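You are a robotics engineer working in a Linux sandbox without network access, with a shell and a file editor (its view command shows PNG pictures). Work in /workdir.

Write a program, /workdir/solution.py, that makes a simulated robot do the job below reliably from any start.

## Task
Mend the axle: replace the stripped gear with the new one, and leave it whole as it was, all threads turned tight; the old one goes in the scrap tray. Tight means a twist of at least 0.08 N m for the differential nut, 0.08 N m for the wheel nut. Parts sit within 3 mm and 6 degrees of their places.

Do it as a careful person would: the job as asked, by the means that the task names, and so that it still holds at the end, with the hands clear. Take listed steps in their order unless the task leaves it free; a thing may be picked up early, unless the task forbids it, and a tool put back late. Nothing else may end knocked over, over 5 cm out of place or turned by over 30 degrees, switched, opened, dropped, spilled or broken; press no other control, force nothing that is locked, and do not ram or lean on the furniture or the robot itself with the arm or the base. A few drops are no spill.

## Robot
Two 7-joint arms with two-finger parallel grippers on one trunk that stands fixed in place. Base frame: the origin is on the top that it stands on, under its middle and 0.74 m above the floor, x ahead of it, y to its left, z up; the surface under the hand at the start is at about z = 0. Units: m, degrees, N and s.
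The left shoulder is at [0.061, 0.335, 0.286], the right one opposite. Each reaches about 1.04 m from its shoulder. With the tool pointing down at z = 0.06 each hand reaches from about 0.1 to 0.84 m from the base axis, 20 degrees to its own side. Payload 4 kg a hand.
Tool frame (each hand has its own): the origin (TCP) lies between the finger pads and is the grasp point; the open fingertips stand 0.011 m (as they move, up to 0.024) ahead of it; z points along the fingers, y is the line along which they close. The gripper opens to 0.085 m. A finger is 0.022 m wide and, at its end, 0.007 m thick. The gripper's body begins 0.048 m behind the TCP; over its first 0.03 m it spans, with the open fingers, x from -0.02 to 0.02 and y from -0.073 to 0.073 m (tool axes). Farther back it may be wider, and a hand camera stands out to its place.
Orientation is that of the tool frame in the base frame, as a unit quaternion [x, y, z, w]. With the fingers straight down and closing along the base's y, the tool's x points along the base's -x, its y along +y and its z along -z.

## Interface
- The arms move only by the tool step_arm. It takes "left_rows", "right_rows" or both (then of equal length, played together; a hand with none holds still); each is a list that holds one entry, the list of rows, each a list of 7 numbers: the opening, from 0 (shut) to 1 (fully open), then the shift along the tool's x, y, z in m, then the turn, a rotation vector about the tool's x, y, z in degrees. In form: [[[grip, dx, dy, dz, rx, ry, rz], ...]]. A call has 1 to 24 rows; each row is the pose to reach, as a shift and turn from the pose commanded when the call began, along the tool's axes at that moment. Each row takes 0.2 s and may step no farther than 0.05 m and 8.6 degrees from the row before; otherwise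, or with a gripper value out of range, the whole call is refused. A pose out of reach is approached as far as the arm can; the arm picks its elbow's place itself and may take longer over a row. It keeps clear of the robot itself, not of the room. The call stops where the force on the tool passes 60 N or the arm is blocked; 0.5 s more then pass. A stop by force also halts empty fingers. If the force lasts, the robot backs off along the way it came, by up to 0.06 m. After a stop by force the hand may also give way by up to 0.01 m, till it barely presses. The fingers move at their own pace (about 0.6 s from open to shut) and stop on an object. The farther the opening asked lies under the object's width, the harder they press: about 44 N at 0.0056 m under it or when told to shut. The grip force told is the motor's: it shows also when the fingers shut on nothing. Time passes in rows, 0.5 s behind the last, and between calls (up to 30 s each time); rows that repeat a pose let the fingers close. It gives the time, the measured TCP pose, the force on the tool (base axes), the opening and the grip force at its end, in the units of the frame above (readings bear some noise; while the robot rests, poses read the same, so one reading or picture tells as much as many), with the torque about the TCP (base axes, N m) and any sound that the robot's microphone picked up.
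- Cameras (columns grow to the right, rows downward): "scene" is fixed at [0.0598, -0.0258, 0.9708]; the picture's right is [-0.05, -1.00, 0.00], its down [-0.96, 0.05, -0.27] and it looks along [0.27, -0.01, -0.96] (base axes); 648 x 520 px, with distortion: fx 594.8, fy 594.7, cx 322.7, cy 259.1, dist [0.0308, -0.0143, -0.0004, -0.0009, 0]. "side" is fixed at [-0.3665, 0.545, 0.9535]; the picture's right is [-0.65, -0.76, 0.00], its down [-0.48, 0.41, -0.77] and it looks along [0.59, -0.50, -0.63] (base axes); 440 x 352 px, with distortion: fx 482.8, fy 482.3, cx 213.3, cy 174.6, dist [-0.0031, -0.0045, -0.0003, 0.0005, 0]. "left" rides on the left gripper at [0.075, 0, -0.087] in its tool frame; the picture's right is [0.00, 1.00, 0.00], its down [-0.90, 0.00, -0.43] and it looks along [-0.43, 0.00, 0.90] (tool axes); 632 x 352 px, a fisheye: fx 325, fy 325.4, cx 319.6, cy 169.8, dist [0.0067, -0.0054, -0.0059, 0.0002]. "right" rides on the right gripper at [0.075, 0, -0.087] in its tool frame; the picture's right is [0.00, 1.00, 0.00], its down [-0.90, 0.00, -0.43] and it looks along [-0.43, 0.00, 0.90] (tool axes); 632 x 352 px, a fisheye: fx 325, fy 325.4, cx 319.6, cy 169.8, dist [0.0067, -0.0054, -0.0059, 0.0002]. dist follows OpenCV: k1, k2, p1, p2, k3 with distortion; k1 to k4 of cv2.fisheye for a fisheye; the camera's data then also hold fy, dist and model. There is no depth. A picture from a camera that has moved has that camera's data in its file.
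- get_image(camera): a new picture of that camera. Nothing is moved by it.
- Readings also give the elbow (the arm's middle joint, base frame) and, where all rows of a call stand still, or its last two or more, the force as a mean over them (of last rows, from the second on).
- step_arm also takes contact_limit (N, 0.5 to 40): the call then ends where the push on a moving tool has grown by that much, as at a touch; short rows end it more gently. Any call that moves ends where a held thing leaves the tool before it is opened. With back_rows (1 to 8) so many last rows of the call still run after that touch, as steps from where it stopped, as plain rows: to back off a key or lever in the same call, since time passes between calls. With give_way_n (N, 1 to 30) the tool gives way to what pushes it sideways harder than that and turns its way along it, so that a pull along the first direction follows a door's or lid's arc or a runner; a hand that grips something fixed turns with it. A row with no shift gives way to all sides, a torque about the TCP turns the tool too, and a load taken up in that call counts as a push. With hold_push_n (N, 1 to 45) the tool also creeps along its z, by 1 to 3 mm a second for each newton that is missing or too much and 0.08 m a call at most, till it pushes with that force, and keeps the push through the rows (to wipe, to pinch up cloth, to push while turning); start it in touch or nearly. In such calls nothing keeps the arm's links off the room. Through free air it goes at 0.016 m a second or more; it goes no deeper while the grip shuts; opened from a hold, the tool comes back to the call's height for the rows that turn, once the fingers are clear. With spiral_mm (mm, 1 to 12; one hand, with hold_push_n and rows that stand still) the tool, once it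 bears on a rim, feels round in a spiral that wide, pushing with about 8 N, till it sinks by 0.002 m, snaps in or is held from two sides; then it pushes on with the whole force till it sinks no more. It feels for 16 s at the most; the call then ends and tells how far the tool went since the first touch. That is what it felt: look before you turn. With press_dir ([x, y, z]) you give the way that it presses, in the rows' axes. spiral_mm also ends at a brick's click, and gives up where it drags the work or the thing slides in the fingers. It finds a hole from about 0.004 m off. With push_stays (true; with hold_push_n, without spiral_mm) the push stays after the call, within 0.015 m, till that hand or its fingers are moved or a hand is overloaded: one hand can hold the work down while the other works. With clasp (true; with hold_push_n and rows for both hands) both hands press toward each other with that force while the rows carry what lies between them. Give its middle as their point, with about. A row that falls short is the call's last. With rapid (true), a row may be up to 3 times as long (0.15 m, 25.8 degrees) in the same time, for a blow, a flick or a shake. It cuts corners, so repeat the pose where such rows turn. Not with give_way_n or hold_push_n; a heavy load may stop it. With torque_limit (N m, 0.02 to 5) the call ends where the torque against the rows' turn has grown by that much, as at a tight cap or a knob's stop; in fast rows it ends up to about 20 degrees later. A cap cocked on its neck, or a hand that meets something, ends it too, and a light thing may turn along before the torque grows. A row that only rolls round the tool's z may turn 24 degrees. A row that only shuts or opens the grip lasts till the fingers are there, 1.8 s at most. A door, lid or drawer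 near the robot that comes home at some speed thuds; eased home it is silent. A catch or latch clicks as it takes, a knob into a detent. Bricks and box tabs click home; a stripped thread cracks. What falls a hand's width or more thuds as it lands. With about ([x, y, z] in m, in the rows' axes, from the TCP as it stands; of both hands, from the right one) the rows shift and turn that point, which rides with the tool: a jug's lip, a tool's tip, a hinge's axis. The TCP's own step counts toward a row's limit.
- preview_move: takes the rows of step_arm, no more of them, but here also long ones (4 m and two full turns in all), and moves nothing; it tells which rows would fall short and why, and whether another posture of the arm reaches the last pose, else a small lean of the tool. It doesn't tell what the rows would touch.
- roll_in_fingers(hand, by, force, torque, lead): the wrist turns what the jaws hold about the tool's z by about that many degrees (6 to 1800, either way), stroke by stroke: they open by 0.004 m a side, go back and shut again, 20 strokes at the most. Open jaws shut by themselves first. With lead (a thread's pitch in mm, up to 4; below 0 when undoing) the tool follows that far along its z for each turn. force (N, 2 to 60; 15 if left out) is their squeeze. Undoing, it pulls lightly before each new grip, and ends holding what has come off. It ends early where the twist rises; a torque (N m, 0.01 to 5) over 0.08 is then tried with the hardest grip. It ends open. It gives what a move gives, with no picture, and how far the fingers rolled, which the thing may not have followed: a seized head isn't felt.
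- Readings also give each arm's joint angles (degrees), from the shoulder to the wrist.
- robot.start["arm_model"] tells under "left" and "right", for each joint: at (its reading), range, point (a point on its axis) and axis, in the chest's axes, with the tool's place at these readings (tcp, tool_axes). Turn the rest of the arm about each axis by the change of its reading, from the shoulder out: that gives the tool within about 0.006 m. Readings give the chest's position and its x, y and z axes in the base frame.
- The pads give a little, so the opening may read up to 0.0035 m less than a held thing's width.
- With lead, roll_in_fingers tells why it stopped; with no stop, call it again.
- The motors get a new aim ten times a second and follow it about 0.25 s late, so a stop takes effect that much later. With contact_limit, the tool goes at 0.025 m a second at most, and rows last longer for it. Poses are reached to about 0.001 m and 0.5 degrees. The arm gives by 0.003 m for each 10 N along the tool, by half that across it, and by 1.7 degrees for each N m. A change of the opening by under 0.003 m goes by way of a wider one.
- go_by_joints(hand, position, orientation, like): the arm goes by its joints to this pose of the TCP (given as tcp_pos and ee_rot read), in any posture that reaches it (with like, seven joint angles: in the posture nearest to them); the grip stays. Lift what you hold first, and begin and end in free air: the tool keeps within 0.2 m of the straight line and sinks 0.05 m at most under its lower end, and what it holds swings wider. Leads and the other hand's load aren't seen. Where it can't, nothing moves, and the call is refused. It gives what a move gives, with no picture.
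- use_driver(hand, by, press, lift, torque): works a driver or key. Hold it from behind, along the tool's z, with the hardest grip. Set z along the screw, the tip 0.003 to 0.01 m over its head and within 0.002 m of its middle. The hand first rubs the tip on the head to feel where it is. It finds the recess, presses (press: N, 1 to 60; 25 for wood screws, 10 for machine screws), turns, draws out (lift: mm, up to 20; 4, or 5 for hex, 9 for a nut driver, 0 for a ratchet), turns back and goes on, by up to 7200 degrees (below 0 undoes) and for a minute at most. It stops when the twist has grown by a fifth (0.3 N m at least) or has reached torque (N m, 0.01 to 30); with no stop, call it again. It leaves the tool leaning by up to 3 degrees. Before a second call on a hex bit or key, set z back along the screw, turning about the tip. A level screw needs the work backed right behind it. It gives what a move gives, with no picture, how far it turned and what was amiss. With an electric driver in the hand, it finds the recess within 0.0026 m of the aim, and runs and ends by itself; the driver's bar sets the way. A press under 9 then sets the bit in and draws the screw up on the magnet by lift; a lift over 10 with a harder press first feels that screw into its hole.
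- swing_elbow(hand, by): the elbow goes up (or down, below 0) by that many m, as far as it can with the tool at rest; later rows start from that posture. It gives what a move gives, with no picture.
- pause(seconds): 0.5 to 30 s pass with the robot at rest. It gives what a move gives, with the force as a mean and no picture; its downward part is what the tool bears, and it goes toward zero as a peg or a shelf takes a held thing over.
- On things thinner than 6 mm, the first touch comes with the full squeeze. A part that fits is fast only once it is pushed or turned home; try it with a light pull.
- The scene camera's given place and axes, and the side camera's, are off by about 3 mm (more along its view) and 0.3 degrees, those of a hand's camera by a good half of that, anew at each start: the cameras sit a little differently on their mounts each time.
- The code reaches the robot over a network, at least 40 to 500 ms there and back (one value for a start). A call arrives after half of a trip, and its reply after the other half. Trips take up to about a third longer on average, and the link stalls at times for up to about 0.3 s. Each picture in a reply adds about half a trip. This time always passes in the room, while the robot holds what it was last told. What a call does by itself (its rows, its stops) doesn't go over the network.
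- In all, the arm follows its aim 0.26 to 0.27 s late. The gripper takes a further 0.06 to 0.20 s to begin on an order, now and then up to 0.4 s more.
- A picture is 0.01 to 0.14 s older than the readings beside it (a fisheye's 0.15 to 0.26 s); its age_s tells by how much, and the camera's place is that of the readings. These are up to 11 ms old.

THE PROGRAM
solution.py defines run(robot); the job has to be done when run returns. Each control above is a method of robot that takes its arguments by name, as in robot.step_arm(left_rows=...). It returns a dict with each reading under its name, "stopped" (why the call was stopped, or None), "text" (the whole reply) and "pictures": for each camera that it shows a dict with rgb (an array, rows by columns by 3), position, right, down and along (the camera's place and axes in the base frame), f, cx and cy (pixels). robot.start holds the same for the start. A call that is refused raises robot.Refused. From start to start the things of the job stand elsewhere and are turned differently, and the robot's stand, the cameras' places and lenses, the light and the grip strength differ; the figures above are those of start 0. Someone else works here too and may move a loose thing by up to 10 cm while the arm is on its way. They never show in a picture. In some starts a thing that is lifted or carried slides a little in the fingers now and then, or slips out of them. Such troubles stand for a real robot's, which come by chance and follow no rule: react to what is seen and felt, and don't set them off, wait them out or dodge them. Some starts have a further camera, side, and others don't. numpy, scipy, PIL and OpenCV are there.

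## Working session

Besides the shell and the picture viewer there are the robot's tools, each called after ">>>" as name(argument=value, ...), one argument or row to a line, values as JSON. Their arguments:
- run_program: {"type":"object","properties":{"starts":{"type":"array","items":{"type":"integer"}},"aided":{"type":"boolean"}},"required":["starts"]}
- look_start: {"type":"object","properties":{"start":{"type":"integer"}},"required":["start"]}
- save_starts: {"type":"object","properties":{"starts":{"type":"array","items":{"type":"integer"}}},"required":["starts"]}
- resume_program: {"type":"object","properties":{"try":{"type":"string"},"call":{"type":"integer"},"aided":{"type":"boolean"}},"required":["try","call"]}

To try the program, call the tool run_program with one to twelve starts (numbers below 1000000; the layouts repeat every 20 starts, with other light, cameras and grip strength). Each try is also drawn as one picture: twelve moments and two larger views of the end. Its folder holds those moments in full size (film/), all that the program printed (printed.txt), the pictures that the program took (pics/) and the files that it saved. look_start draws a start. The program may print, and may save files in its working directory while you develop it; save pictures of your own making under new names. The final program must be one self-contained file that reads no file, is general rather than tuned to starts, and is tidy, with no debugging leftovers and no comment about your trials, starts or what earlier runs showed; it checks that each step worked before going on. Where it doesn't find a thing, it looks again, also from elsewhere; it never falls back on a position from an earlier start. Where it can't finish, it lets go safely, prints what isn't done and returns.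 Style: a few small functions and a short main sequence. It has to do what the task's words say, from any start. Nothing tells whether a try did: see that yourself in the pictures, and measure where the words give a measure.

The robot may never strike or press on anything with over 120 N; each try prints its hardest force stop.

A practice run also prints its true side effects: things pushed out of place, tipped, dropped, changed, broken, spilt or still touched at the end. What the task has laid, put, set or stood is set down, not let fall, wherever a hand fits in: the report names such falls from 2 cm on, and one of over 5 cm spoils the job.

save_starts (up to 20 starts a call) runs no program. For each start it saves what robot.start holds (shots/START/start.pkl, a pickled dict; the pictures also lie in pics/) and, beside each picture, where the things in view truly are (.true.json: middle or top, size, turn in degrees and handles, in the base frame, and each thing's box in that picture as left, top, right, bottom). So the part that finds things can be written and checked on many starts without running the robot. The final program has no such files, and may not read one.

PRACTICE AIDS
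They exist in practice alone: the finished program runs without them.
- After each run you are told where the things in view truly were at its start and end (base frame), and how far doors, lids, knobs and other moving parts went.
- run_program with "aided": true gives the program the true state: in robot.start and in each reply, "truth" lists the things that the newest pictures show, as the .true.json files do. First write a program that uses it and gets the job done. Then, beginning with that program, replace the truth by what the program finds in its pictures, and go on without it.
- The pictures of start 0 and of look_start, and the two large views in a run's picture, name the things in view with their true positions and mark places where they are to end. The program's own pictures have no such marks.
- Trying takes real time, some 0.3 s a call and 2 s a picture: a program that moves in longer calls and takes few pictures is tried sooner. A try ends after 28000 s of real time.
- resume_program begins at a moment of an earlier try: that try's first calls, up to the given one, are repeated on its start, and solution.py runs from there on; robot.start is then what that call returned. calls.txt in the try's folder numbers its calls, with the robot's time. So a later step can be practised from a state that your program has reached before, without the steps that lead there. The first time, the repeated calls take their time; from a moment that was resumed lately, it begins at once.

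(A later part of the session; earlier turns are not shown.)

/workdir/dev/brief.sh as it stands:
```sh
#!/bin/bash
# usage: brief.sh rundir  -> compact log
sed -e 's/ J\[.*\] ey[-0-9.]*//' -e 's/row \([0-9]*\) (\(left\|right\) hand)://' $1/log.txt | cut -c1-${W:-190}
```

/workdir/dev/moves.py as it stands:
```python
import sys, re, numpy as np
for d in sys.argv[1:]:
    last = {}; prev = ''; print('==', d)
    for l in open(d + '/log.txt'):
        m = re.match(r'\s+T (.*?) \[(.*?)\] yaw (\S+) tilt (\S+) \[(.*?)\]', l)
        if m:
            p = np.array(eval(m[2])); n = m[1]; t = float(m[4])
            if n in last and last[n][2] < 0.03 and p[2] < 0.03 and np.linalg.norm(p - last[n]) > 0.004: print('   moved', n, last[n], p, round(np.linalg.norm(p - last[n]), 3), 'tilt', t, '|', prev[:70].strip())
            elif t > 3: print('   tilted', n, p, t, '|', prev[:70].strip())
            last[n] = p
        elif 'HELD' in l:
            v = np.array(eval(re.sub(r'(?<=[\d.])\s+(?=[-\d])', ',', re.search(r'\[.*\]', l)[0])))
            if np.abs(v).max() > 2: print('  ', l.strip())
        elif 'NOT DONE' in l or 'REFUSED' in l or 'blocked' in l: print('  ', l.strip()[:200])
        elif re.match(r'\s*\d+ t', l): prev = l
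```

>>> run_program(
  starts=[5,6,7,8,10,11,12,13,14,15,16,17],
  aided=true,
)

```text
start 5: the program ran to its end; ended at 372 s after 218 calls; force stops 0; side effects: none; picture: runs/016_start5/film.png
truly, at the start (base frame, m): new gear middle [0.298, 0.205, 0.019], turned -90.0 degrees; foam wheel middle [0.283, 0.04, 0.086], turned -90.0 degrees; wheel nut middle [0.283, 0.04, 0.115], turned -90.0 degrees; stripped gear middle [0.283, 0.04, 0.056], turned -90.0 degrees; scrap tray top [0.262, -0.096, 0.006], turned 80.0 degrees; leaflet middle [0.592, 0.067, 0.133], turned -89.0 degrees; drive cup middle [0.383, 0.47, 0.015], turned -90.0 degrees; scrap tray middle [0.262, -0.096, 0.013], turned -100.0 degrees; small bearing carrier middle [0.31, 0.43, 0.008], turned -90.0 degrees; small bearing carrier middle [0.31, 0.485, 0.008], turned -90.0 degrees; belt pulley middle [0.383, 0.535, 0.009], turned -90.0 degrees; upper gear case middle [0.228, 0.459, 0.013], turned -90.0 degrees; large bearing carrier middle [0.318, 0.54, 0.008], turned -90.0 degrees
truly, at the end (base frame, m): new gear middle [0.283, 0.04, 0.056], turned -90.0 degrees; differential hub middle [0.283, 0.04, 0.068], turned -89.0 degrees; thrust bearing middle [0.427, 0.041, 0.005], turned -76.0 degrees; differential spring middle [0.379, -0.06, 0.008], turned -89.0 degrees; foam wheel middle [0.379, 0.12, 0.024], turned -90.0 degrees; differential nut middle [0.378, -0.011, 0.007], turned -175.0 degrees; wheel nut middle [0.378, 0.04, 0.008], turned -171.0 degrees; stripped gear middle [0.263, -0.096, 0.01], turned -99.0 degrees; scrap tray top [0.262, -0.096, 0.006], turned 80.0 degrees; scrap tray middle [0.262, -0.096, 0.013], turned -100.0 degrees; leaflet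 middle [0.592, 0.067, 0.133], turned -89.0 degrees
not done: Dropped()

start 6: the program ran to its end; ended at 1013 s after 515 calls; force stops 0; side effects: none; picture: runs/016_start6/film.png
truly, at the start (base frame, m): new gear middle [0.248, 0.205, 0.019], turned -90.0 degrees; foam wheel middle [0.233, 0.04, 0.086], turned -90.0 degrees; wheel nut middle [0.233, 0.04, 0.115], turned -90.0 degrees; stripped gear middle [0.233, 0.04, 0.056], turned -90.0 degrees; scrap tray top [0.225, -0.096, 0.006], turned 94.0 degrees; leaflet middle [0.541, 0.03, 0.133], turned -88.0 degrees; scrap tray middle [0.225, -0.096, 0.013], turned -86.0 degrees; drive cup middle [0.333, 0.47, 0.015], turned -90.0 degrees; small bearing carrier middle [0.26, 0.43, 0.008], turned -90.0 degrees; small bearing carrier middle [0.26, 0.485, 0.008], turned -90.0 degrees; belt pulley middle [0.333, 0.535, 0.009], turned -90.0 degrees; upper gear case middle [0.178, 0.459, 0.013], turned -90.0 degrees; large bearing carrier middle [0.268, 0.54, 0.008], turned -90.0 degrees
truly, at the end (base frame, m): new gear middle [0.233, 0.04, 0.056], turned -90.0 degrees; foam wheel middle [0.233, 0.04, 0.086], turned -90.0 degrees; wheel nut middle [0.233, 0.04, 0.115], turned -77.0 degrees; stripped gear middle [0.225, -0.096, 0.01], turned -86.0 degrees; scrap tray top [0.225, -0.096, 0.006], turned 94.0 degrees; leaflet middle [0.541, 0.03, 0.133], turned -88.0 degrees; scrap tray middle [0.225, -0.096, 0.013], turned -86.0 degrees
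done

start 7: the program ran to its end; ended at 843 s after 462 calls; force stops 0; side effects: none; picture: runs/016_start7/film.png
truly, at the start (base frame, m): new gear middle [0.248, 0.205, 0.019], turned -90.0 degrees; foam wheel middle [0.233, 0.04, 0.086], turned -90.0 degrees; wheel nut middle [0.233, 0.04, 0.115], turned -90.0 degrees; stripped gear middle [0.233, 0.04, 0.056], turned -90.0 degrees; scrap tray top [0.227, -0.165, 0.006], turned 108.0 degrees; leaflet middle [0.538, 0.072, 0.133], turned -90.0 degrees; scrap tray middle [0.227, -0.165, 0.013], turned -72.0 degrees
truly, at the end (base frame, m): new gear middle [0.233, 0.04, 0.056], turned -90.0 degrees; foam wheel middle [0.233, 0.04, 0.086], turned -89.0 degrees; wheel nut middle [0.233, 0.04, 0.115], turned -84.0 degrees; stripped gear middle [0.227, -0.165, 0.01], turned -72.0 degrees; scrap tray top [0.227, -0.165, 0.006], turned 108.0 degrees; leaflet middle [0.538, 0.072, 0.133], turned -90.0 degrees; scrap tray middle [0.227, -0.165, 0.013], turned -72.0 degrees
done

start 8: the program ran to its end; ended at 785 s after 361 calls; force stops 0; side effects: none; picture: runs/016_start8/film.png
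truly, at the start (base frame, m): new gear middle [0.298, 0.155, 0.019], turned -90.0 degrees; foam wheel middle [0.283, -0.01, 0.086], turned -90.0 degrees; wheel nut middle [0.283, -0.01, 0.115], turned -90.0 degrees; stripped gear middle [0.283, -0.01, 0.056], turned -90.0 degrees; scrap tray top [0.37, -0.134, 0.006], turned 79.0 degrees; scrap tray middle [0.37, -0.134, 0.013], turned -101.0 degrees; leaflet middle [0.601, -0.026, 0.133], turned -89.0 degrees; small bearing carrier middle [0.31, 0.38, 0.008], turned -90.0 degrees; drive cup middle [0.383, 0.42, 0.015], turned -90.0 degrees
truly, at the end (base frame, m): new gear middle [0.283, -0.01, 0.056], turned -91.0 degrees; foam wheel middle [0.283, -0.01, 0.086], turned -90.0 degrees; wheel nut middle [0.283, -0.01, 0.115], turned -70.0 degrees; stripped gear middle [0.372, -0.134, 0.01], turned -101.0 degrees; scrap tray top [0.37, -0.134, 0.006], turned 79.0 degrees; scrap tray middle [0.37, -0.134, 0.013], turned -101.0 degrees; leaflet middle [0.601, -0.026, 0.133], turned -89.0 degrees; small bearing carrier middle [0.31, 0.38, 0.008], turned -90.0 degrees; upper gear case middle [0.228, 0.409, 0.013], turned -90.0 degrees
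done

start 10: the program ran to its end; ended at 896 s after 438 calls; force stops 0; side effects: none; picture: runs/016_start10/film.png
truly, at the start (base frame, m): new gear middle [0.298, 0.155, 0.019], turned -90.0 degrees; foam wheel middle [0.283, -0.01, 0.086], turned -90.0 degrees; wheel nut middle [0.283, -0.01, 0.115], turned -90.0 degrees; stripped gear middle [0.283, -0.01, 0.056], turned -90.0 degrees; scrap tray top [0.405, -0.161, 0.006], turned 97.0 degrees; leaflet middle [0.6, -0.025, 0.133], turned -90.0 degrees; scrap tray middle [0.405, -0.161, 0.013], turned -83.0 degrees; small bearing carrier middle [0.31, 0.38, 0.008], turned -90.0 degrees; drive cup middle [0.383, 0.42, 0.015], turned -90.0 degrees; small bearing carrier middle [0.31, 0.435, 0.008], turned -90.0 degrees
truly, at the end (base frame, m): new gear middle [0.283, -0.01, 0.056], turned -91.0 degrees; differential hub middle [0.283, -0.01, 0.068], turned -90.0 degrees; thrust bearing middle [0.283, -0.01, 0.079], turned -91.0 degrees; foam wheel middle [0.379, 0.076, 0.024], turned -90.0 degrees; differential nut middle [0.283, -0.01, 0.098], turned -73.0 degrees; wheel nut middle [0.379, -0.009, 0.008], turned -170.0 degrees; stripped gear middle [0.404, -0.162, 0.01], turned -83.0 degrees; scrap tray top [0.405, -0.161, 0.006], turned 97.0 degrees; leaflet middle [0.6, -0.025, 0.133], turned -90.0 degrees; scrap tray middle [0.405, -0.161, 0.013], turned -83.0 degrees; small bearing carrier middle [0.31, 0.38, 0.008], turned -90.0 degrees; upper gear case middle [0.228, 0.409, 0.013], turned -90.0 degrees
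not done: Stuck('the differential nut did not get tight')

start 11: the program ran to its end; ended at 744 s after 371 calls; force stops 0; side effects: none; picture: runs/016_start11/film.png
truly, at the start (base frame, m): new gear middle [0.298, 0.155, 0.019], turned -90.0 degrees; foam wheel middle [0.283, -0.01, 0.086], turned -90.0 degrees; wheel nut middle [0.283, -0.01, 0.115], turned -90.0 degrees; stripped gear middle [0.283, -0.01, 0.056], turned -90.0 degrees; scrap tray top [0.293, -0.194, 0.006], turned 65.0 degrees; leaflet middle [0.592, -0.034, 0.133], turned -92.0 degrees; scrap tray middle [0.293, -0.194, 0.013], turned -115.0 degrees; small bearing carrier middle [0.31, 0.38, 0.008], turned -90.0 degrees; drive cup middle [0.383, 0.42, 0.015], turned -90.0 degrees; small bearing carrier middle [0.31, 0.435, 0.008], turned -90.0 degrees; upper gear case middle [0.228, 0.409, 0.013], turned -90.0 degrees; belt pulley middle [0.383, 0.485, 0.009], turned -90.0 degrees
truly, at the end (base frame, m): new gear middle [0.283, -0.01, 0.056], turned -90.0 degrees; foam wheel middle [0.283, -0.01, 0.086], turned -90.0 degrees; wheel nut middle [0.283, -0.01, 0.115], turned -68.0 degrees; stripped gear middle [0.292, -0.195, 0.01], turned -115.0 degrees; scrap tray top [0.293, -0.194, 0.006], turned 65.0 degrees; leaflet middle [0.592, -0.034, 0.133], turned -92.0 degrees; scrap tray middle [0.293, -0.194, 0.013], turned -115.0 degrees; small bearing carrier middle [0.31, 0.38, 0.008], turned -90.0 degrees; upper gear case middle [0.228, 0.409, 0.013], turned -90.0 degrees
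done

start 12: the program ran to its end; ended at 756 s after 369 calls; force stops 0; side effects: none; picture: runs/016_start12/film.png
truly, at the start (base frame, m): new gear middle [0.248, 0.205, 0.019], turned -90.0 degrees; foam wheel middle [0.233, 0.04, 0.086], turned -90.0 degrees; wheel nut middle [0.233, 0.04, 0.115], turned -90.0 degrees; stripped gear middle [0.233, 0.04, 0.056], turned -90.0 degrees; scrap tray top [0.289, -0.168, 0.006], turned 55.0 degrees; leaflet middle [0.537, 0.038, 0.133], turned -91.0 degrees; scrap tray middle [0.289, -0.168, 0.013], turned -125.0 degrees; drive cup middle [0.333, 0.47, 0.015], turned -90.0 degrees; small bearing carrier middle [0.26, 0.43, 0.008], turned -90.0 degrees; small bearing carrier middle [0.26, 0.485, 0.008], turned -90.0 degrees; belt pulley middle [0.333, 0.535, 0.009], turned -90.0 degrees; upper gear case middle [0.178, 0.459, 0.013], turned -90.0 degrees; large bearing carrier middle [0.268, 0.54, 0.008], turned -90.0 degrees
truly, at the end (base frame, m): new gear middle [0.233, 0.04, 0.056], turned -90.0 degrees; foam wheel middle [0.233, 0.04, 0.086], turned -84.0 degrees; wheel nut middle [0.233, 0.04, 0.115], turned -75.0 degrees; stripped gear middle [0.289, -0.169, 0.01], turned -125.0 degrees; scrap tray top [0.289, -0.168, 0.006], turned 55.0 degrees; leaflet middle [0.537, 0.038, 0.133], turned -91.0 degrees; scrap tray middle [0.289, -0.168, 0.013], turned -125.0 degrees
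done

start 13: the program ran to its end; ended at 698 s after 350 calls; force stops 0; side effects: none; picture: runs/016_start13/film.png
truly, at the start (base frame, m): new gear middle [0.297, 0.155, 0.019], turned -86.0 degrees; foam wheel middle [0.283, -0.01, 0.086], turned -90.0 degrees; wheel nut middle [0.283, -0.01, 0.115], turned -90.0 degrees; stripped gear middle [0.283, -0.01, 0.056], turned -90.0 degrees; scrap tray top [0.289, -0.14, 0.006], turned 97.0 degrees; scrap tray middle [0.289, -0.14, 0.013], turned -83.0 degrees; leaflet middle [0.594, -0.034, 0.133], turned -91.0 degrees
truly, at the end (base frame, m): new gear middle [0.283, -0.01, 0.056], turned -86.0 degrees; foam wheel middle [0.283, -0.01, 0.086], turned -90.0 degrees; wheel nut middle [0.283, -0.01, 0.115], turned -68.0 degrees; stripped gear middle [0.289, -0.14, 0.01], turned -84.0 degrees; scrap tray top [0.289, -0.14, 0.006], turned 97.0 degrees; scrap tray middle [0.289, -0.14, 0.013], turned -83.0 degrees; leaflet middle [0.594, -0.034, 0.133], turned -91.0 degrees; small bearing carrier middle [0.31, 0.38, 0.008], turned -90.0 degrees; upper gear case middle [0.228, 0.409, 0.013], turned -90.0 degrees
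done

start 14: the program ran to its end; ended at 704 s after 372 calls; force stops 0; side effects: none; picture: runs/016_start14/film.png
truly, at the start (base frame, m): new gear middle [0.248, 0.155, 0.019], turned -90.0 degrees; foam wheel middle [0.233, -0.01, 0.086], turned -90.0 degrees; wheel nut middle [0.233, -0.01, 0.115], turned -90.0 degrees; stripped gear middle [0.233, -0.01, 0.056], turned -90.0 degrees; scrap tray top [0.264, -0.157, 0.006], turned 52.0 degrees; leaflet middle [0.54, -0.047, 0.133], turned -93.0 degrees; scrap tray middle [0.264, -0.157, 0.013], turned -128.0 degrees; small bearing carrier middle [0.26, 0.38, 0.008], turned -90.0 degrees; drive cup middle [0.333, 0.42, 0.015], turned -90.0 degrees; small bearing carrier middle [0.26, 0.435, 0.008], turned -90.0 degrees
truly, at the end (base frame, m): new gear middle [0.233, -0.01, 0.056], turned -90.0 degrees; foam wheel middle [0.233, -0.009, 0.086], turned -90.0 degrees; wheel nut middle [0.233, -0.01, 0.115], turned -73.0 degrees; stripped gear middle [0.265, -0.156, 0.01], turned -128.0 degrees; scrap tray top [0.264, -0.157, 0.006], turned 52.0 degrees; leaflet middle [0.54, -0.047, 0.133], turned -93.0 degrees; scrap tray middle [0.264, -0.157, 0.013], turned -128.0 degrees; small bearing carrier middle [0.26, 0.38, 0.008], turned -90.0 degrees; drive cup middle [0.333, 0.42, 0.015], turned -90.0 degrees; upper gear case middle [0.178, 0.409, 0.013], turned -90.0 degrees
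done

start 15: the program ran to its end; ended at 1025 s after 530 calls; force stops 0; side effects: none; picture: runs/016_start15/film.png
truly, at the start (base frame, m): new gear middle [0.198, 0.205, 0.019], turned -90.0 degrees; foam wheel middle [0.183, 0.04, 0.086], turned -90.0 degrees; wheel nut middle [0.183, 0.04, 0.115], turned -90.0 degrees; stripped gear middle [0.183, 0.04, 0.056], turned -90.0 degrees; scrap tray top [0.194, -0.109, 0.006], turned 106.0 degrees; leaflet middle [0.491, 0.003, 0.133], turned -88.0 degrees; drive cup middle [0.283, 0.47, 0.015], turned -90.0 degrees; scrap tray middle [0.194, -0.109, 0.013], turned -74.0 degrees
truly, at the end (base frame, m): new gear middle [0.183, 0.04, 0.056], turned -90.0 degrees; foam wheel middle [0.183, 0.04, 0.086], turned -90.0 degrees; wheel nut middle [0.183, 0.04, 0.115], turned -84.0 degrees; stripped gear middle [0.194, -0.108, 0.01], turned -74.0 degrees; scrap tray top [0.194, -0.109, 0.006], turned 106.0 degrees; leaflet middle [0.491, 0.003, 0.133], turned -88.0 degrees; scrap tray middle [0.194, -0.109, 0.013], turned -74.0 degrees
not done: Stuck('the wheel nut did not get tight')

start 16: the program ran to its end; ended at 884 s after 430 calls; force stops 0; side effects: none; picture: runs/016_start16/film.png
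truly, at the start (base frame, m): new gear middle [0.248, 0.205, 0.019], turned -90.0 degrees; foam wheel middle [0.233, 0.04, 0.086], turned -90.0 degrees; wheel nut middle [0.233, 0.04, 0.115], turned -90.0 degrees; stripped gear middle [0.233, 0.04, 0.056], turned -90.0 degrees; scrap tray top [0.273, -0.1, 0.006], turned 56.0 degrees; leaflet middle [0.541, 0.062, 0.133], turned -88.0 degrees; scrap tray middle [0.273, -0.1, 0.013], turned -124.0 degrees; drive cup middle [0.333, 0.47, 0.015], turned -90.0 degrees; small bearing carrier middle [0.26, 0.43, 0.008], turned -90.0 degrees; small bearing carrier middle [0.26, 0.485, 0.008], turned -90.0 degrees
truly, at the end (base frame, m): new gear middle [0.233, 0.04, 0.056], turned -90.0 degrees; differential hub middle [0.233, 0.04, 0.068], turned -90.0 degrees; thrust bearing middle [0.233, 0.04, 0.079], turned -89.0 degrees; foam wheel middle [0.329, 0.118, 0.024], turned -90.0 degrees; differential nut middle [0.233, 0.04, 0.098], turned -74.0 degrees; wheel nut middle [0.327, 0.04, 0.008], turned -171.0 degrees; stripped gear middle [0.274, -0.1, 0.01], turned -124.0 degrees; scrap tray top [0.273, -0.1, 0.006], turned 56.0 degrees; leaflet middle [0.541, 0.062, 0.133], turned -88.0 degrees; scrap tray middle [0.273, -0.1, 0.013], turned -124.0 degrees
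not done: Stuck('the differential nut did not get tight')

start 17: the program ran to its end; ended at 768 s after 394 calls; force stops 0; side effects: none; picture: runs/016_start17/film.png
truly, at the start (base frame, m): new gear middle [0.298, 0.155, 0.019], turned -90.0 degrees; foam wheel middle [0.283, -0.01, 0.086], turned -90.0 degrees; wheel nut middle [0.283, -0.01, 0.115], turned -90.0 degrees; stripped gear middle [0.283, -0.01, 0.056], turned -90.0 degrees; scrap tray top [0.412, -0.153, 0.006], turned 89.0 degrees; scrap tray middle [0.412, -0.153, 0.013], turned -91.0 degrees; leaflet middle [0.597, 0.061, 0.133], turned -92.0 degrees
truly, at the end (base frame, m): new gear middle [0.283, -0.01, 0.056], turned -90.0 degrees; foam wheel middle [0.283, -0.01, 0.086], turned -90.0 degrees; wheel nut middle [0.283, -0.01, 0.115], turned -69.0 degrees; stripped gear middle [0.412, -0.152, 0.01], turned -99.0 degrees; scrap tray top [0.412, -0.153, 0.006], turned 89.0 degrees; leaflet middle [0.597, 0.061, 0.133], turned -92.0 degrees; scrap tray middle [0.412, -0.153, 0.013], turned -91.0 degrees; small bearing carrier middle [0.31, 0.38, 0.008], turned -90.0 degrees; upper gear case middle [0.228, 0.409, 0.013], turned -90.0 degrees
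done
```

```bash
cd /workdir; python3 dev/moves.py runs/016*; grep -h wall runs/016*/log.txt | tr '\n' ' '; df -h . | tail -1
```

```text
== runs/016_start10
   NOT DONE Stuck('the differential nut did not get tight')
== runs/016_start11
   moved differential hub [0.427 0.04  0.01 ] [0.411 0.106 0.01 ] 0.068 tilt 0.0 | 191 t380 pick_up/look/picture PIC left near differential hub
== runs/016_start12
   HELD differential spring [ 2.3  0.2 -1.4] tilt 0
== runs/016_start13
   moved differential hub [ 0.429 -0.06   0.01 ] [ 0.419 -0.13   0.01 ] 0.071 tilt 0.0 | 186 t369 pick_up/look/picture PIC left near differential hub
   moved differential hub [ 0.419 -0.13   0.01 ] [ 0.417 -0.149  0.01 ] 0.019 tilt 0.0 | 189 t372 pick_up/look/picture PIC left far differential hub
== runs/016_start14
   HELD differential nut [ 0.   0.5 -4. ] tilt 0
== runs/016_start15
   moved differential spring [ 0.278 -0.061  0.008] [ 0.357 -0.016  0.008] 0.091 tilt 0.0 | 248 t486 pick_up/look/picture PIC left near differential spring
   NOT DONE Stuck('the wheel nut did not get tight')
== runs/016_start16
   NOT DONE Stuck('the differential nut did not get tight')
== runs/016_start17
== runs/016_start5
   NOT DONE Dropped()
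== runs/016_start6
== runs/016_start7
== runs/016_start8
wall 1542 began 77440 wall 1426 began 77358 wall 1364 began 77439 wall 1316 began 77363 wall 1274 began 77400 wall 1954 began 77363 wall 1509 began 77402 wall 1391 began 77437 wall 703 began 77440 wall 1785 began 77402 wall 1642 began 77363 wall 1371 began 77404 /dev/vda        252G  2.6G   79G   4% /
```

```bash
cd /workdir; for d in runs/016*; do echo "== $d grip $(grep -m1 'unscrew/turn' $d/log.txt | sed 's/.* g\([0-9./]*\) J.*/\1/')"; grep -h "tighten\|  done" $d/log.txt | sed -e 's/.*yaw\([-0-9]*\).*Mz\([-0-9.]*\) g[0-9.]*\/\([0-9]*\).*/\2/' -e 's/ *done /|/' | tr '\n' ' ' | sed 's/|624 |936 |1248 |1560 |1872//g; s/0\.\([0-9]\)/.\1/g' | cut -c1-700; echo; done
```

```text
== runs/016_start10 grip 19.8/27
 |2090 |2150 .07 .05 .15 .06 .02 .05 .05 .07 .08 .09 .05 .04 .02 .17 |2155 .14 .1 .16 -.04 .09 .09 .03 .12 .13 .02 .01 .03 -.01 .13 |2159 .07 .08 .08 .09 .12 .11 .15 .06 .06 .04 .07 .01 .05 .05 |2165 .14 .04 .09 -.02 .07 .06 .12 .08 .05 -.05 .02 .04 .02 .01 |2168 .08 .15 .1 .0 .03 .03 .15 .12 .03 -.03 .02 .03 .11 .03 |2171 .05 .11 .06 .07 -.01 .07 .16 .1 .15 .06 -.01 .03 .08 .05 |2175 .17 .07 .06 .1 .07 .03 .13 .12 .09 .06 .01 .04 .1 .07 |2178 .03 .01 .1 .1 .06 .08 .13 .11 .04 .07 .01 .05 .07 .08 

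== runs/016_start11 grip 19.6/36
 |2090 |2146 .07 .09 .09 .17 .11 .23  |2090 |2145 .1 .1 .11 .15 .22 

== runs/016_start12 grip 19.5/26
 |2090 |2145 .08 .09 .12 .12 .2 .18  |2090 |2149 .11 .12 .11 .14 .25 

== runs/016_start13 grip 19.5/44
 |2090 |2145 .09 .12 .14 .27  |2090 |2146 .08 .02 .09 .14 .11 .07 .06 .05 .14 .21 .08 .16 .0 .2 

== runs/016_start14 grip 19.6/42
 |2090 |2145 .09 .07 .08 .11 .19 .14 .14  |2090 |2144 .06 .12 .12 .18 .22 

== runs/016_start15 grip 19.1/27
 |2090 |2147 .06 .06 .13 .12 .14 .07 .06 .04 .06 .07 -.03 .03 .02 .11 |2150 .09 -.01 .02 .12 .0 .17 .09 .17 .14 .15  |2090 |2150 .11 .08 .05 .14 .13 .15 .06 .0 .07 .06 .07 .08 .05 .14 |2153 .05 .12 .06 .07 .01 .12 .12 .12 .05 .02 .12 .1 .07 .13 |2156 .1 .13 .14 .12 .09 .12 .13 .14 .15 .08 .0 .06 .16 .0 |2161 .05 .08 .05 .05 .11 .15 .15 .09 .04 .06 .08 .11 .13 .07 |2165 .13 .07 .09 .06 .03 .01 .19 .11 .07 .04 -.02 -.03 .07 .09 |2168 .04 .13 .09 .05 .11 .12 .04 .1 .03 .08 .05 -.01 .09 .07 |2171 .1 .12 .13 .07 .08 .12 .14 .12 .08 .03 .02 .12 .11 .1 |2174 .07 .1 .08 .12 .06 .06 .13 .16 .12 .12 .03 .07 .05 .09 

== runs/016_start16 grip 19.5/20
 |2090 |2148 .07 .09 .09 .06 .1 .07 .06 .02 .05 .13 .04 .02 .01 .07 |2152 .12 .1 .13 .05 .03 .05 .1 .06 .03 .01 .04 .13 .01 .06 |2156 .11 .02 .01 .04 .09 .07 .1 .09 .05 -.04 .02 .03 .01 .0 |2159 .12 .04 .05 .05 .09 .07 .12 .04 -.01 -.02 .1 .05 .01 .04 |2162 .11 .03 -.01 -.03 .07 .13 .08 .11 .08 -.04 .02 .04 .05 .02 |2165 .12 .02 .03 .02 .1 .18 .09 .13 .01 .02 -.03 .04 .12 .02 |2169 .06 .07 .08 .01 .12 .11 .18 .11 .08 .04 .05 .05 .12 .03 |2172 .02 -.03 -.01 .06 .06 .09 .11 .11 .03 -.02 .07 .06 .04 .08 

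== runs/016_start17 grip 19.6/29
 |2090 |2147 .07 .1 .04 .11 .18 .14 .12 .03 .01 .07 .14 .1 .04 .09 |2150 .1 .07 .05 .08 .12 .13 .23  |2090 |2145 .07 .11 .12 .13 .14 .09 -.01 .04 .11 .12 .15 .01 .0 .16 |2147 .11 .18 .0 .17 .01 .09 .12 .25 

== runs/016_start5 grip 19.7/26

== runs/016_start6 grip 19.1/20
 |2090 |2151 .06 .05 .09 .08 .06 .01 .06 .05 .0 .05 .08 .01 .06 .08 |2156 .15 .0 .05 .11 .11 .12 .18 .14 .1 .07 -.02 .11 .14 -.02 |2163 .13 .08 .02 .0 .1 .12 .17 .11 .11 .04 -.01 .01 .1 .1 |2168 .1 .01 .0 .07 .05 .11 .22 .15  |2090 |2151 .11 .05 .06 .12 -.04 .06 .09 .05 .1 .02 .14 .0 .0 .13 |2157 .11 .13 .06 .13 .07 .12 .13 .08 .08 -.07 .1 .06 .04 .14 |2163 .1 .12 .08 .07 .08 .06 .08 .08 .09 .02 .07 .08 .01 .08 |2169 .11 .08 .09 .12 .09 .17 .05 .16 .11 .12 .07 .01 .02 .07 |2174 .01 .06 .06 .07 .09 .08 .09 .15 .08 .03 .04 .11 .1 .1 |2180 .13 .03 .04 .07 .12 .11 .11 .09 .07 .01 .05 .07 .11 .08 |2186 .08 .14 .14 .07 .18 .09 .2 

== runs/016_start7 grip 19.3/19
 |2090 |2150 .11 .11 .11 .11 .15 .1 .04 .04 .13 .11 .13 -.02 .02 .1 |2155 .09 .11 -.03 .08 .07 .12 .18 .12 .15 .11 .07 .1 .09 .04 |2159 .08 .0 .02 .1 .11 .04 .16 .12 .11 .09 -.01 .08 .07 .08 |2164 .18 .03 .03 .06 .1 .08 .1 .15 .08 .08 -.01 .03 .03 .12 |2169 .12 .02 .07 .07 .11 .11 .1 .12 .07 -.03 .05 .12 .06 .08 |2174 .06 -.01 .14 .11 .06 .11 .12 .06 .07 -.06 .03 .04 .07 .13 |2179 .14 .03 .05 .11 .09 .1 .14 .08 -.04 .03 .09 .05 .06 .09 |2184 .07 .08 .0 .1 .07 .14 .22 .11  |2090 |2136 .06 .06 .15 .13 .11 .08 -.01 .13 .16 .06 .18 .15 .11 .05 

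== runs/016_start8 grip 19.6/30
 |2090 |2145 .11 .08 .14 .11 .18 .16 .17  |2090 |2147 .08 .13 .11 .11 .23 -.03 .13 .12 .09 .12 .24 .14 
```

```bash
cd /workdir; dev/brief.sh runs/016_start5 | tail -24; grep -v "^left\|^right" runs/016_start5/calls.txt | tail -12 | cut -c1-250; dev/brief.sh runs/016_start14 | grep -B14 -A14 "HELD differential nut \[ 0.   0.5"
```

```text
199 t354 put_on/slide_down/go L [283.6  40.   89.7] yaw180 tl[0. 0.] F[0.5, -0.2, 0.5] Mz-0.03 g22.2/32  TOUCH 
200 t356 put_on/let_go/set_gap L [283.6  40.   89.6] yaw180 tl[0. 0.] F[-0.4, -0.9, 0.4] Mz0.03 g40.1/0  
201 t357 put_on/go L [283.1  40.3 169.1] yaw180 tl[0. 0.] F[-0.3, 0.2, 0.6] Mz-0.01 g40.1/0  
202 t357 put_on/look/picture PIC left on differential hub
        T differential hub [0.283, 0.04, 0.068] yaw -89.0 tilt 0 [0.06, 0.076]
203 t359 pick_up/travel/go L [428.7  40.3 167.2] yaw-180 tl[-0.1  0.1] F[1.0, -0.2, 0.9] Mz0.02 g35.9/0  
204 t359 pick_up/look/picture PIC left far thrust bearing
205 t360 pick_up/go L [428.8  41.6  57.3] yaw-180 tl[-0.1  0.1] F[0.2, -0.4, -0.4] Mz0.02 g35.9/0  
206 t360 pick_up/look/picture PIC left near thrust bearing
207 t361 pick_up/grip/reach/go L [428.3  40.   33.5] yaw-180 tl[-0.1  0.1] F[1.0, -0.5, -0.1] Mz0.02 g35.9/0  
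208 t362 pick_up/grip/go L [428.3  40.2  28.1] yaw-180 tl[-0.1  0.1] F[0.7, -0.4, -0.7] Mz0.02 g35.9/0  
209 t363 pick_up/grip/reach/go L [427.1  40.6  28.1] yaw-180 tl[-0.   0.1] F[0.4, -0.1, 0.4] Mz-0.01 g35.9/0  
210 t364 pick_up/grip/reach/go L [428.2  40.1  28.3] yaw-180 tl[-0.   0.1] F[-0.3, 0.1, -0.9] Mz0.0 g35.9/0  
211 t365 pick_up/grip/set_gap L [428.1  40.1  28.2] yaw-180 tl[-0.   0.1] F[0.6, 0.6, 0.4] Mz0.0 g17.7/23  
212 t366 pick_up/go L [428.3  39.6  48.2] yaw-180 tl[0. 0.] F[0.0, -0.1, -0.1] Mz0.02 g17.7/22  
213 t368 put_on/over_shaft/travel/go L [427.   40.2 167.7] yaw-180 tl[-0.   0.1] F[0.3, 0.6, 0.0] Mz0.03 g9.6/0  the held thing left the tool 
NOT DONE Dropped()
214 t368 look/picture PIC left failed
        T thrust bearing [0.427, 0.041, 0.005] yaw -76.0 tilt 0 [0.002, 0.008]
215 t370 go L [426.5  40.1 250.4] yaw-180 tl[0. 0.] F[-0.3, 0.6, 0.2] Mz-0.06 g9.6/0  
216 t370 look/picture PIC left failed
217 t372 repose L [279.4  80.  299.9] yaw180 tl[14.9  0.1] F[0.7, -0.4, -0.4] Mz0.01 g9.6/0  
218 t372 look/picture PIC left failed
wall 703 began 77440
207 361.1 s step_arm
208 362.1 s step_arm
209 362.9 s step_arm
210 363.7 s step_arm
211 365.4 s step_arm
212 366.4 s step_arm
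213 368.2 s step_arm
214 368.3 s get_image
215 369.7 s step_arm
216 369.8 s get_image
217 372.2 s go_by_joints
218 372.3 s get_image
265 t452 pick_up/look/picture PIC left far differential nut
266 t454 pick_up/go L [327.1 -58.9  61.8] yaw-180 tl[-0.1 -0.1] F[0.4, -0.9, -0.6] Mz0.01 g37.1/0  
267 t454 pick_up/look/picture PIC left near differential nut
268 t454 pick_up/grip/reach/go L [328.4 -57.2  38.3] yaw-180 tl[ 0.  -0.1] F[0.2, 0.9, -0.2] Mz0.0 g37.1/0  
269 t455 pick_up/grip/reach/go L [327.9 -59.5  36.9] yaw-180 tl[ 0.  -0.1] F[-0.2, -0.1, -0.6] Mz0.03 g37.1/0  
270 t456 pick_up/grip/go L [326.9 -60.5  28.4] yaw-180 tl[ 0.  -0.1] F[-0.3, -1.0, 0.3] Mz0.03 g37.1/0  
271 t457 pick_up/grip/reach/go L [328.2 -60.3  27.8] yaw-180 tl[ 0.  -0.1] F[-0.5, 0.1, -0.2] Mz0.02 g37.1/0  
272 t459 pick_up/grip/set_gap L [328.2 -60.4  27.6] yaw-180 tl[ 0.  -0.1] F[0.4, -0.3, -0.1] Mz0.01 g19.6/42  
273 t460 pick_up/go L [328.8 -61.3  48.3] yaw-180 tl[ 0.  -0.1] F[0.6, 0.3, -0.5] Mz0.0 g19.6/42  
274 t462 screw_on/over_shaft/travel/go L [330.7 -62.4 169.1] yaw-180 tl[ 0.  -0.1] F[-0.1, -0.3, -1.0] Mz0.03 g19.6/42  
275 t463 screw_on/over_shaft/travel/go L [328.7 -62.1 168.2] yaw-88 tl[0.1 0.1] F[0.1, 0.8, 0.1] Mz0.01 g19.6/42  
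276 t465 screw_on/over_shaft/travel/go L [230.5  -9.  167.9] yaw-88 tl[-0.2  0.3] F[0.4, -1.1, -0.5] Mz0.02 g19.6/42  
277 t465 screw_on/over_shaft/look/picture PIC left held differential nut
        T differential nut [0.231, -0.009, 0.15] yaw -72.0 tilt 0 [0.145, 0.154]
        HELD differential nut [ 0.   0.5 -4. ] tilt 0
278 t466 screw_on/over_shaft/reach/go L [231.6  -9.3 146.4] yaw-88 tl[-0.2  0.2] F[0.0, -0.7, 0.0] Mz-0.02 g19.6/42  
279 t466 screw_on/over_shaft/reach/go L [232.4 -10.3 146.4] yaw-88 tl[-0.2  0.2] F[0.8, -0.5, -0.3] Mz0.0 g19.6/42  
280 t469 screw_on/slide_down/go L [232.9  -9.8 123.5] yaw-88 tl[0.1 0.2] F[-2.0, -0.1, 0.5] Mz-0.01 g19.6/42  TOUCH 
281 t478 screw_on/turn L [233.1  -9.8 122.5] yaw-40 tl[-0.1 -0.1] F[0.0, 1.1, 2.3] Mz0.06 g19.6/42  
282 t479 screw_on/go L [233.1  -9.8 122.6] yaw-39 tl[-0.3  0.1] F[2.1, 2.7, -3.6] Mz0.0 g19.6/42  
283 t486 screw_on/regrip L [233.8 -10.1 126.3] yaw-88 tl[0.2 0.2] F[0.3, -0.1, 0.3] Mz-0.04 g37.0/0  
284 t491 screw_on/turn L [233.  -10.  125.3] yaw-40 tl[ 0.2 -0.2] F[-1.5, 0.1, 0.0] Mz0.02 g19.5/20  
        done 624
285 t497 screw_on/regrip L [232.5 -10.6 125.9] yaw-87 tl[-0.1  0.1] F[0.0, 0.0, -0.1] Mz0.01 g37.5/0  
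286 t502 screw_on/turn L [233.2 -10.4 124.7] yaw-39 tl[0.  0.1] F[-0.5, 1.6, 1.7] Mz0.05 g19.6/21  
        done 936
287 t508 screw_on/regrip L [233.1 -10.1 123.5] yaw-87 tl[0.2 0. ] F[0.1, 0.3, -0.2] Mz-0.01 g37.8/0  
288 t513 screw_on/turn L [233. -10. 123.] yaw-40 tl[ 0.1 -0. ] F[-0.6, 1.6, 2.7] Mz-0.01 g19.6/19  
        done 1248
```

```bash
cd /workdir; for d in runs/014* runs/015* runs/016*; do echo "$d: $(grep 'grip/set_gap' $d/log.txt | sed 's/.* \([LR]\) \[.* g\([0-9.]*\)\/\([0-9]*\) J.*/\3/' | tr '\n' ' ') | undo $(grep 'unscrew/turn' $d/log.txt | sed 's/.* g\([0-9.]*\)\/\([0-9]*\) J.*/\2/' | tr '\n' ' ') | do $(grep 'screw_on/turn' $d/log.txt | head -7| sed 's/.* g\([0-9.]*\)\/\([0-9]*\) J.*/\2/' | tr '\n' ' ') | $(grep 'tighten' $d/log.txt | head -7| sed 's/.* g\([0-9.]*\)\/\([0-9]*\) J.*/\2/' | tr '\n' ' ')"; done; dev/brief.sh runs/016_start7 | grep -A36 "done 2090" | head -50
```

```text
runs/014_start3: 40 39 40 29 26 39 38 39 39 29 27 40 39 40  | undo 40 40 40 40 40 40 40 39 40 40 40 40 40 40  | do 40 16 15 16 19 19 19  | 40 40 40 40 40 40 39 
runs/015_start1: 33 32 33 24 20 32 32 32 32 23 20 32 32 33  | undo 33 33 33 33 32 24 33 33 33 33 33 33 33 33  | do 33 12 13 13 15 15 16  | 33 33 33 33 33 32 32 
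runs/015_start2: 44 44 45 33 29 44 44 44 44 32 31 45 44 45  | undo 44 44 45 33 45 44 33 44 44 45 45 45 45 33  | do 45 17 18 18 18 22 22  | 44 45 45 44 45 45 45 
runs/015_start4: 33 32 33 24 22 32 32 32 32 23 26 33 32 32  | undo 32 34 33 32 33 24 33 33 33 32 24 33 33 33  | do 33 16 15 16 16 15 16  | 32 33 32 33 32 33 32 
runs/015_start9: 35 35 36 26 23 35 35 35 36 26 26 36 36 36  | undo 36 36 36 36 36 36 36 36 26 36 36 36 36 36  | do 36 17 16 17 17 17 17  | 36 36 36 36 35 36 36 
runs/016_start10: 27 27 27 19 21 26 26 26 26 19 20 27  | undo 27 27 27 26 27 27 27 26 27 27 27 27 27 26  | do 27 16 14 16 15 15 15  | 26 27 27 26 27 27 27 
runs/016_start11: 36 36 37 27 24 37 36 36 36 27 24 37 36 36  | undo 36 37 37 26 37 36 27 38 37 37 37 37 37 27  | do 37 18 20 20 21 21 21  | 37 37 37 37 37 37 37 
runs/016_start12: 27 36 37 27 32 36 32 32 36 33 25 37 28 37  | undo 26 29 29 29 34 37 36 37 29 29 28 29 37 37  | do 36 12 15 14 14 14 14  | 37 37 37 36 37 37 37 
runs/016_start13: 44 43 44 33 29 44 43 43 43 33 27 44 43 44  | undo 44 44 44 32 44 44 32 44 44 44 31 44 44 32  | do 44 17 17 18 17 17 17  | 44 43 44 43 43 44 44 
runs/016_start14: 41 41 42 34 28 41 40 41 41 30 27 42 41 42  | undo 42 42 41 42 30 42 42 42 42 42 42 42 41 42  | do 42 20 21 19 20 20 19  | 42 42 42 42 42 42 42 
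runs/016_start15: 20 27 20 20 21 27 26 26 26 19 17 27 26 27  | undo 27 26 27 27 27 26 27 19 27 27 27 27 27 27  | do 27 15 14 15 15 15 15  | 27 27 27 27 27 27 27 
runs/016_start16: 20 26 20 19 21 27 26 27 27 19 17 27  | undo 20 26 27 27 26 27 27 21 26 27 26 27 27 27  | do 27 13 12 14 13 13 12  | 27 27 27 27 27 27 26 
runs/016_start17: 29 33 34 27 26 26 29 29 33 26 28 29 32 29  | undo 29 29 30 29 29 29 29 34 29 29 29 30 29 29  | do 30 12 15 14 14 14 14  | 36 37 37 37 37 37 37 
runs/016_start5: 25 28 25 24 29 31 28 28 32 23  | undo 26 25 25 26 29 29 32 25 32 32 32 30 32 29  | do  | 
runs/016_start6: 20 23 21 19 24 26 25 24 26 23 21 27 24 20  | undo 20 27 27 27 26 27 27 20 27 27 26 24 27 27  | do 27 10 10 11 11 10 10  | 27 27 27 27 27 27 27 
runs/016_start7: 18 25 24 17 22 24 25 24 25 18 16 24 24 19  | undo 19 25 24 25 25 24 24 25 24 25 24 25 25 25  | do 25 10 10 10 9 10 10  | 25 24 25 25 24 25 26 
runs/016_start8: 30 33 34 29 27 27 30 30 33 34 28 30 30 30  | undo 30 30 30 30 30 31 30 35 30 30 29 29 30 30  | do 30 12 15 16 15 14 14  | 38 38 39 37 38 38 38 
        done 2090
267 t523 screw_on/regrip L [233.1  40.  120.5] yaw-84 tl[0.2 0. ] F[-0.6, 0.0, -0.1] Mz0.02 g37.9/0  
268 t527 screw_on/turn L [233.1  40.3 120.3] yaw-144 tl[-0.   0.1] F[-1.0, 0.5, 0.3] Mz-0.05 g19.4/10  the torque grew by the amount asked 
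        done 2150
269 t528 screw_on/tighten L [233.1  40.3 120.3] yaw-147 tl[-0.   0.1] F[-0.6, -0.3, -0.5] Mz0.11 g19.4/25  
270 t530 screw_on/tighten L [233.1  40.3 120.3] yaw-152 tl[0. 0.] F[-0.6, 0.2, -1.0] Mz0.11 g19.4/24  
271 t531 screw_on/tighten L [233.1  40.4 120.3] yaw-155 tl[ 0.  -0.1] F[-0.1, 0.9, -0.3] Mz0.11 g19.4/25  
272 t532 screw_on/tighten L [233.1  40.4 120.3] yaw-159 tl[ 0.  -0.2] F[0.0, -0.3, 1.2] Mz0.11 g19.4/25  
273 t533 screw_on/tighten L [233.1  40.4 120.2] yaw-163 tl[ 0.  -0.3] F[-0.2, 0.0, 0.3] Mz0.15 g19.4/24  
274 t534 screw_on/tighten L [232.9  40.2 120.2] yaw-167 tl[-0.2  0.1] F[1.4, 3.3, 0.4] Mz0.1 g19.4/25  
275 t536 screw_on/tighten L [232.7  40.2 120.2] yaw-172 tl[-0.1  0.2] F[1.0, -0.2, -0.1] Mz0.04 g19.4/26  
276 t537 screw_on/tighten L [232.7  40.1 120.2] yaw-175 tl[-0.2  0.3] F[-0.2, 0.3, 0.8] Mz0.04 g19.4/25  
277 t538 screw_on/tighten L [232.8  40.3 120.1] yaw-180 tl[-0.3 -0. ] F[0.8, 0.4, 0.4] Mz0.13 g19.4/25  
278 t539 screw_on/tighten L [232.5  39.9 120.2] yaw176 tl[-0.1  0.1] F[-1.1, 0.9, -0.5] Mz0.11 g19.4/25  
279 t540 screw_on/tighten L [232.6  39.8 120.1] yaw172 tl[0.  0.2] F[0.1, 0.0, -1.0] Mz0.13 g19.4/25  
280 t542 screw_on/tighten L [232.8  40.  120.1] yaw168 tl[-0.1  0. ] F[2.1, -0.5, 0.2] Mz-0.02 g19.4/24  
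281 t543 screw_on/tighten L [232.6  40.  120. ] yaw164 tl[-0.1  0.1] F[-0.1, -0.2, 1.3] Mz0.02 g19.4/24  
282 t545 screw_on/tighten L [232.8  39.9 120. ] yaw161 tl[-0.2  0.2] F[0.8, -0.3, -1.0] Mz0.1 g19.4/24  
283 t549 screw_on/regrip L [233.7  39.7 120.7] yaw-84 tl[-0.1  0.1] F[0.5, -0.1, 0.3] Mz0.02 g37.5/0  
284 t551 screw_on/turn L [233.2  39.5 121.1] yaw-88 tl[-0.1  0.1] F[0.8, -0.1, -0.6] Mz-0.01 g19.6/9  the torque grew by the amount asked 
        done 2155
285 t552 screw_on/tighten L [233.2  39.4 121.1] yaw-92 tl[-0.1  0.1] F[-1.0, -0.6, 0.7] Mz0.09 g19.6/24  
286 t553 screw_on/tighten L [233.   39.6 121. ] yaw-96 tl[-0.1  0.1] F[-0.9, 0.5, -0.1] Mz0.11 g19.6/25  
287 t554 screw_on/tighten L [232.9  39.3 121. ] yaw-100 tl[0.  0.2] F[-0.7, -0.4, 0.7] Mz-0.03 g19.6/25  
288 t556 screw_on/tighten L [233.   39.6 121. ] yaw-104 tl[-0.1  0.1] F[0.6, 0.5, 0.3] Mz0.08 g19.6/25  
289 t557 screw_on/tighten L [232.9  39.4 120.9] yaw-108 tl[-0.1  0.2] F[-0.3, -0.5, -0.1] Mz0.07 g19.6/25  
290 t558 screw_on/tighten L [232.9  39.5 120.9] yaw-112 tl[-0.3  0.2] F[0.3, 0.7, 0.4] Mz0.12 g19.6/25  
291 t559 screw_on/tighten L [232.9  39.6 120.9] yaw-116 tl[-0.1  0.2] F[-0.3, 0.7, -0.5] Mz0.18 g19.6/25  
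292 t560 screw_on/tighten L [232.9  39.6 120.9] yaw-116 tl[-0.1  0.2] F[0.1, 0.6, 0.1] Mz0.12 g19.6/25  
293 t562 screw_on/tighten L [232.8  39.5 120.9] yaw-120 tl[-0.2  0. ] F[-0.2, 0.4, -0.6] Mz0.15 g19.6/25  
294 t563 screw_on/tighten L [232.8  39.6 120.9] yaw-124 tl[-0.1  0.2] F[0.0, 0.0, 0.0] Mz0.11 g19.6/25  
295 t564 screw_on/tighten L [232.7  39.6 120.8] yaw-128 tl[-0.1  0.2] F[1.3, -0.2, -0.3] Mz0.07 g19.6/25  
296 t565 screw_on/tighten L [232.7  39.7 120.8] yaw-132 tl[0.1 0.2] F[-0.4, 0.0, 0.6] Mz0.1 g19.3/25  
297 t566 screw_on/tighten L [232.9  39.7 120.8] yaw-136 tl[-0.4  0.3] F[-2.7, 0.9, 0.2] Mz0.09 g19.7/25  
298 t568 screw_on/tighten L [232.9  39.7 120.7] yaw-140 tl[-0.4  0.4] F[-2.2, 1.7, -0.8] Mz0.04 g19.7/25  
299 t570 screw_on/regrip L [232.7  39.5 120.3] yaw-84 tl[-0.1 -0.1] F[-0.3, 0.1, -0.5] Mz0.04 g36.9/0  
300 t571 screw_on/turn L [233.   39.3 120.5] yaw-89 tl[-0.1  0.1] F[0.3, 0.6, 0.4] Mz-0.01 g19.7/9  the torque grew by the amount asked 
--
        done 2090
442 t818 screw_on/regrip L [232.6  40.  136.1] yaw-84 tl[0.2 0. ] F[-0.3, -0.4, -0.5] Mz0.01 g37.9/0  
443 t821 screw_on/turn L [232.6  40.  135.9] yaw-130 tl[0.2 0.1] F[0.4, 0.3, -0.5] Mz-0.04 g19.5/9  the torque grew by the amount asked 
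        done 2136
444 t822 screw_on/tighten L [232.6  40.  135.9] yaw-134 tl[0.2 0.2] F[-0.2, 1.3, 0.0] Mz0.06 g19.5/24  
445 t823 screw_on/tighten L [232.6  40.  135.9] yaw-138 tl[0.3 0.1] F[0.5, -0.3, 0.3] Mz0.06 g19.5/25  
446 t824 screw_on/tighten L [232.5  40.1 135.9] yaw-142 tl[0.4 0. ] F[0.6, 0.9, -0.9] Mz0.15 g19.5/25  
447 t826 screw_on/tighten L [232.5  40.1 135.9] yaw-146 tl[ 0.4 -0.1] F[0.0, 0.4, 0.1] Mz0.13 g19.5/25  
448 t827 screw_on/tighten L [232.5  40.  135.8] yaw-150 tl[0. 0.] F[-0.6, 0.4, -0.3] Mz0.11 g19.5/25  
449 t828 screw_on/tighten L [232.7  40.1 135.8] yaw-154 tl[-0.   0.1] F[-0.3, 0.4, 0.5] Mz0.08 g19.5/25  
450 t830 screw_on/tighten L [232.5  40.1 135.9] yaw-158 tl[0.2 0. ] F[-0.2, 0.1, -0.8] Mz-0.01 g19.5/25  
451 t831 screw_on/tighten L [232.5  40.1 136. ] yaw-162 tl[0.3 0.2] F[0.8, 0.5, 0.2] Mz0.13 g19.5/24  
```

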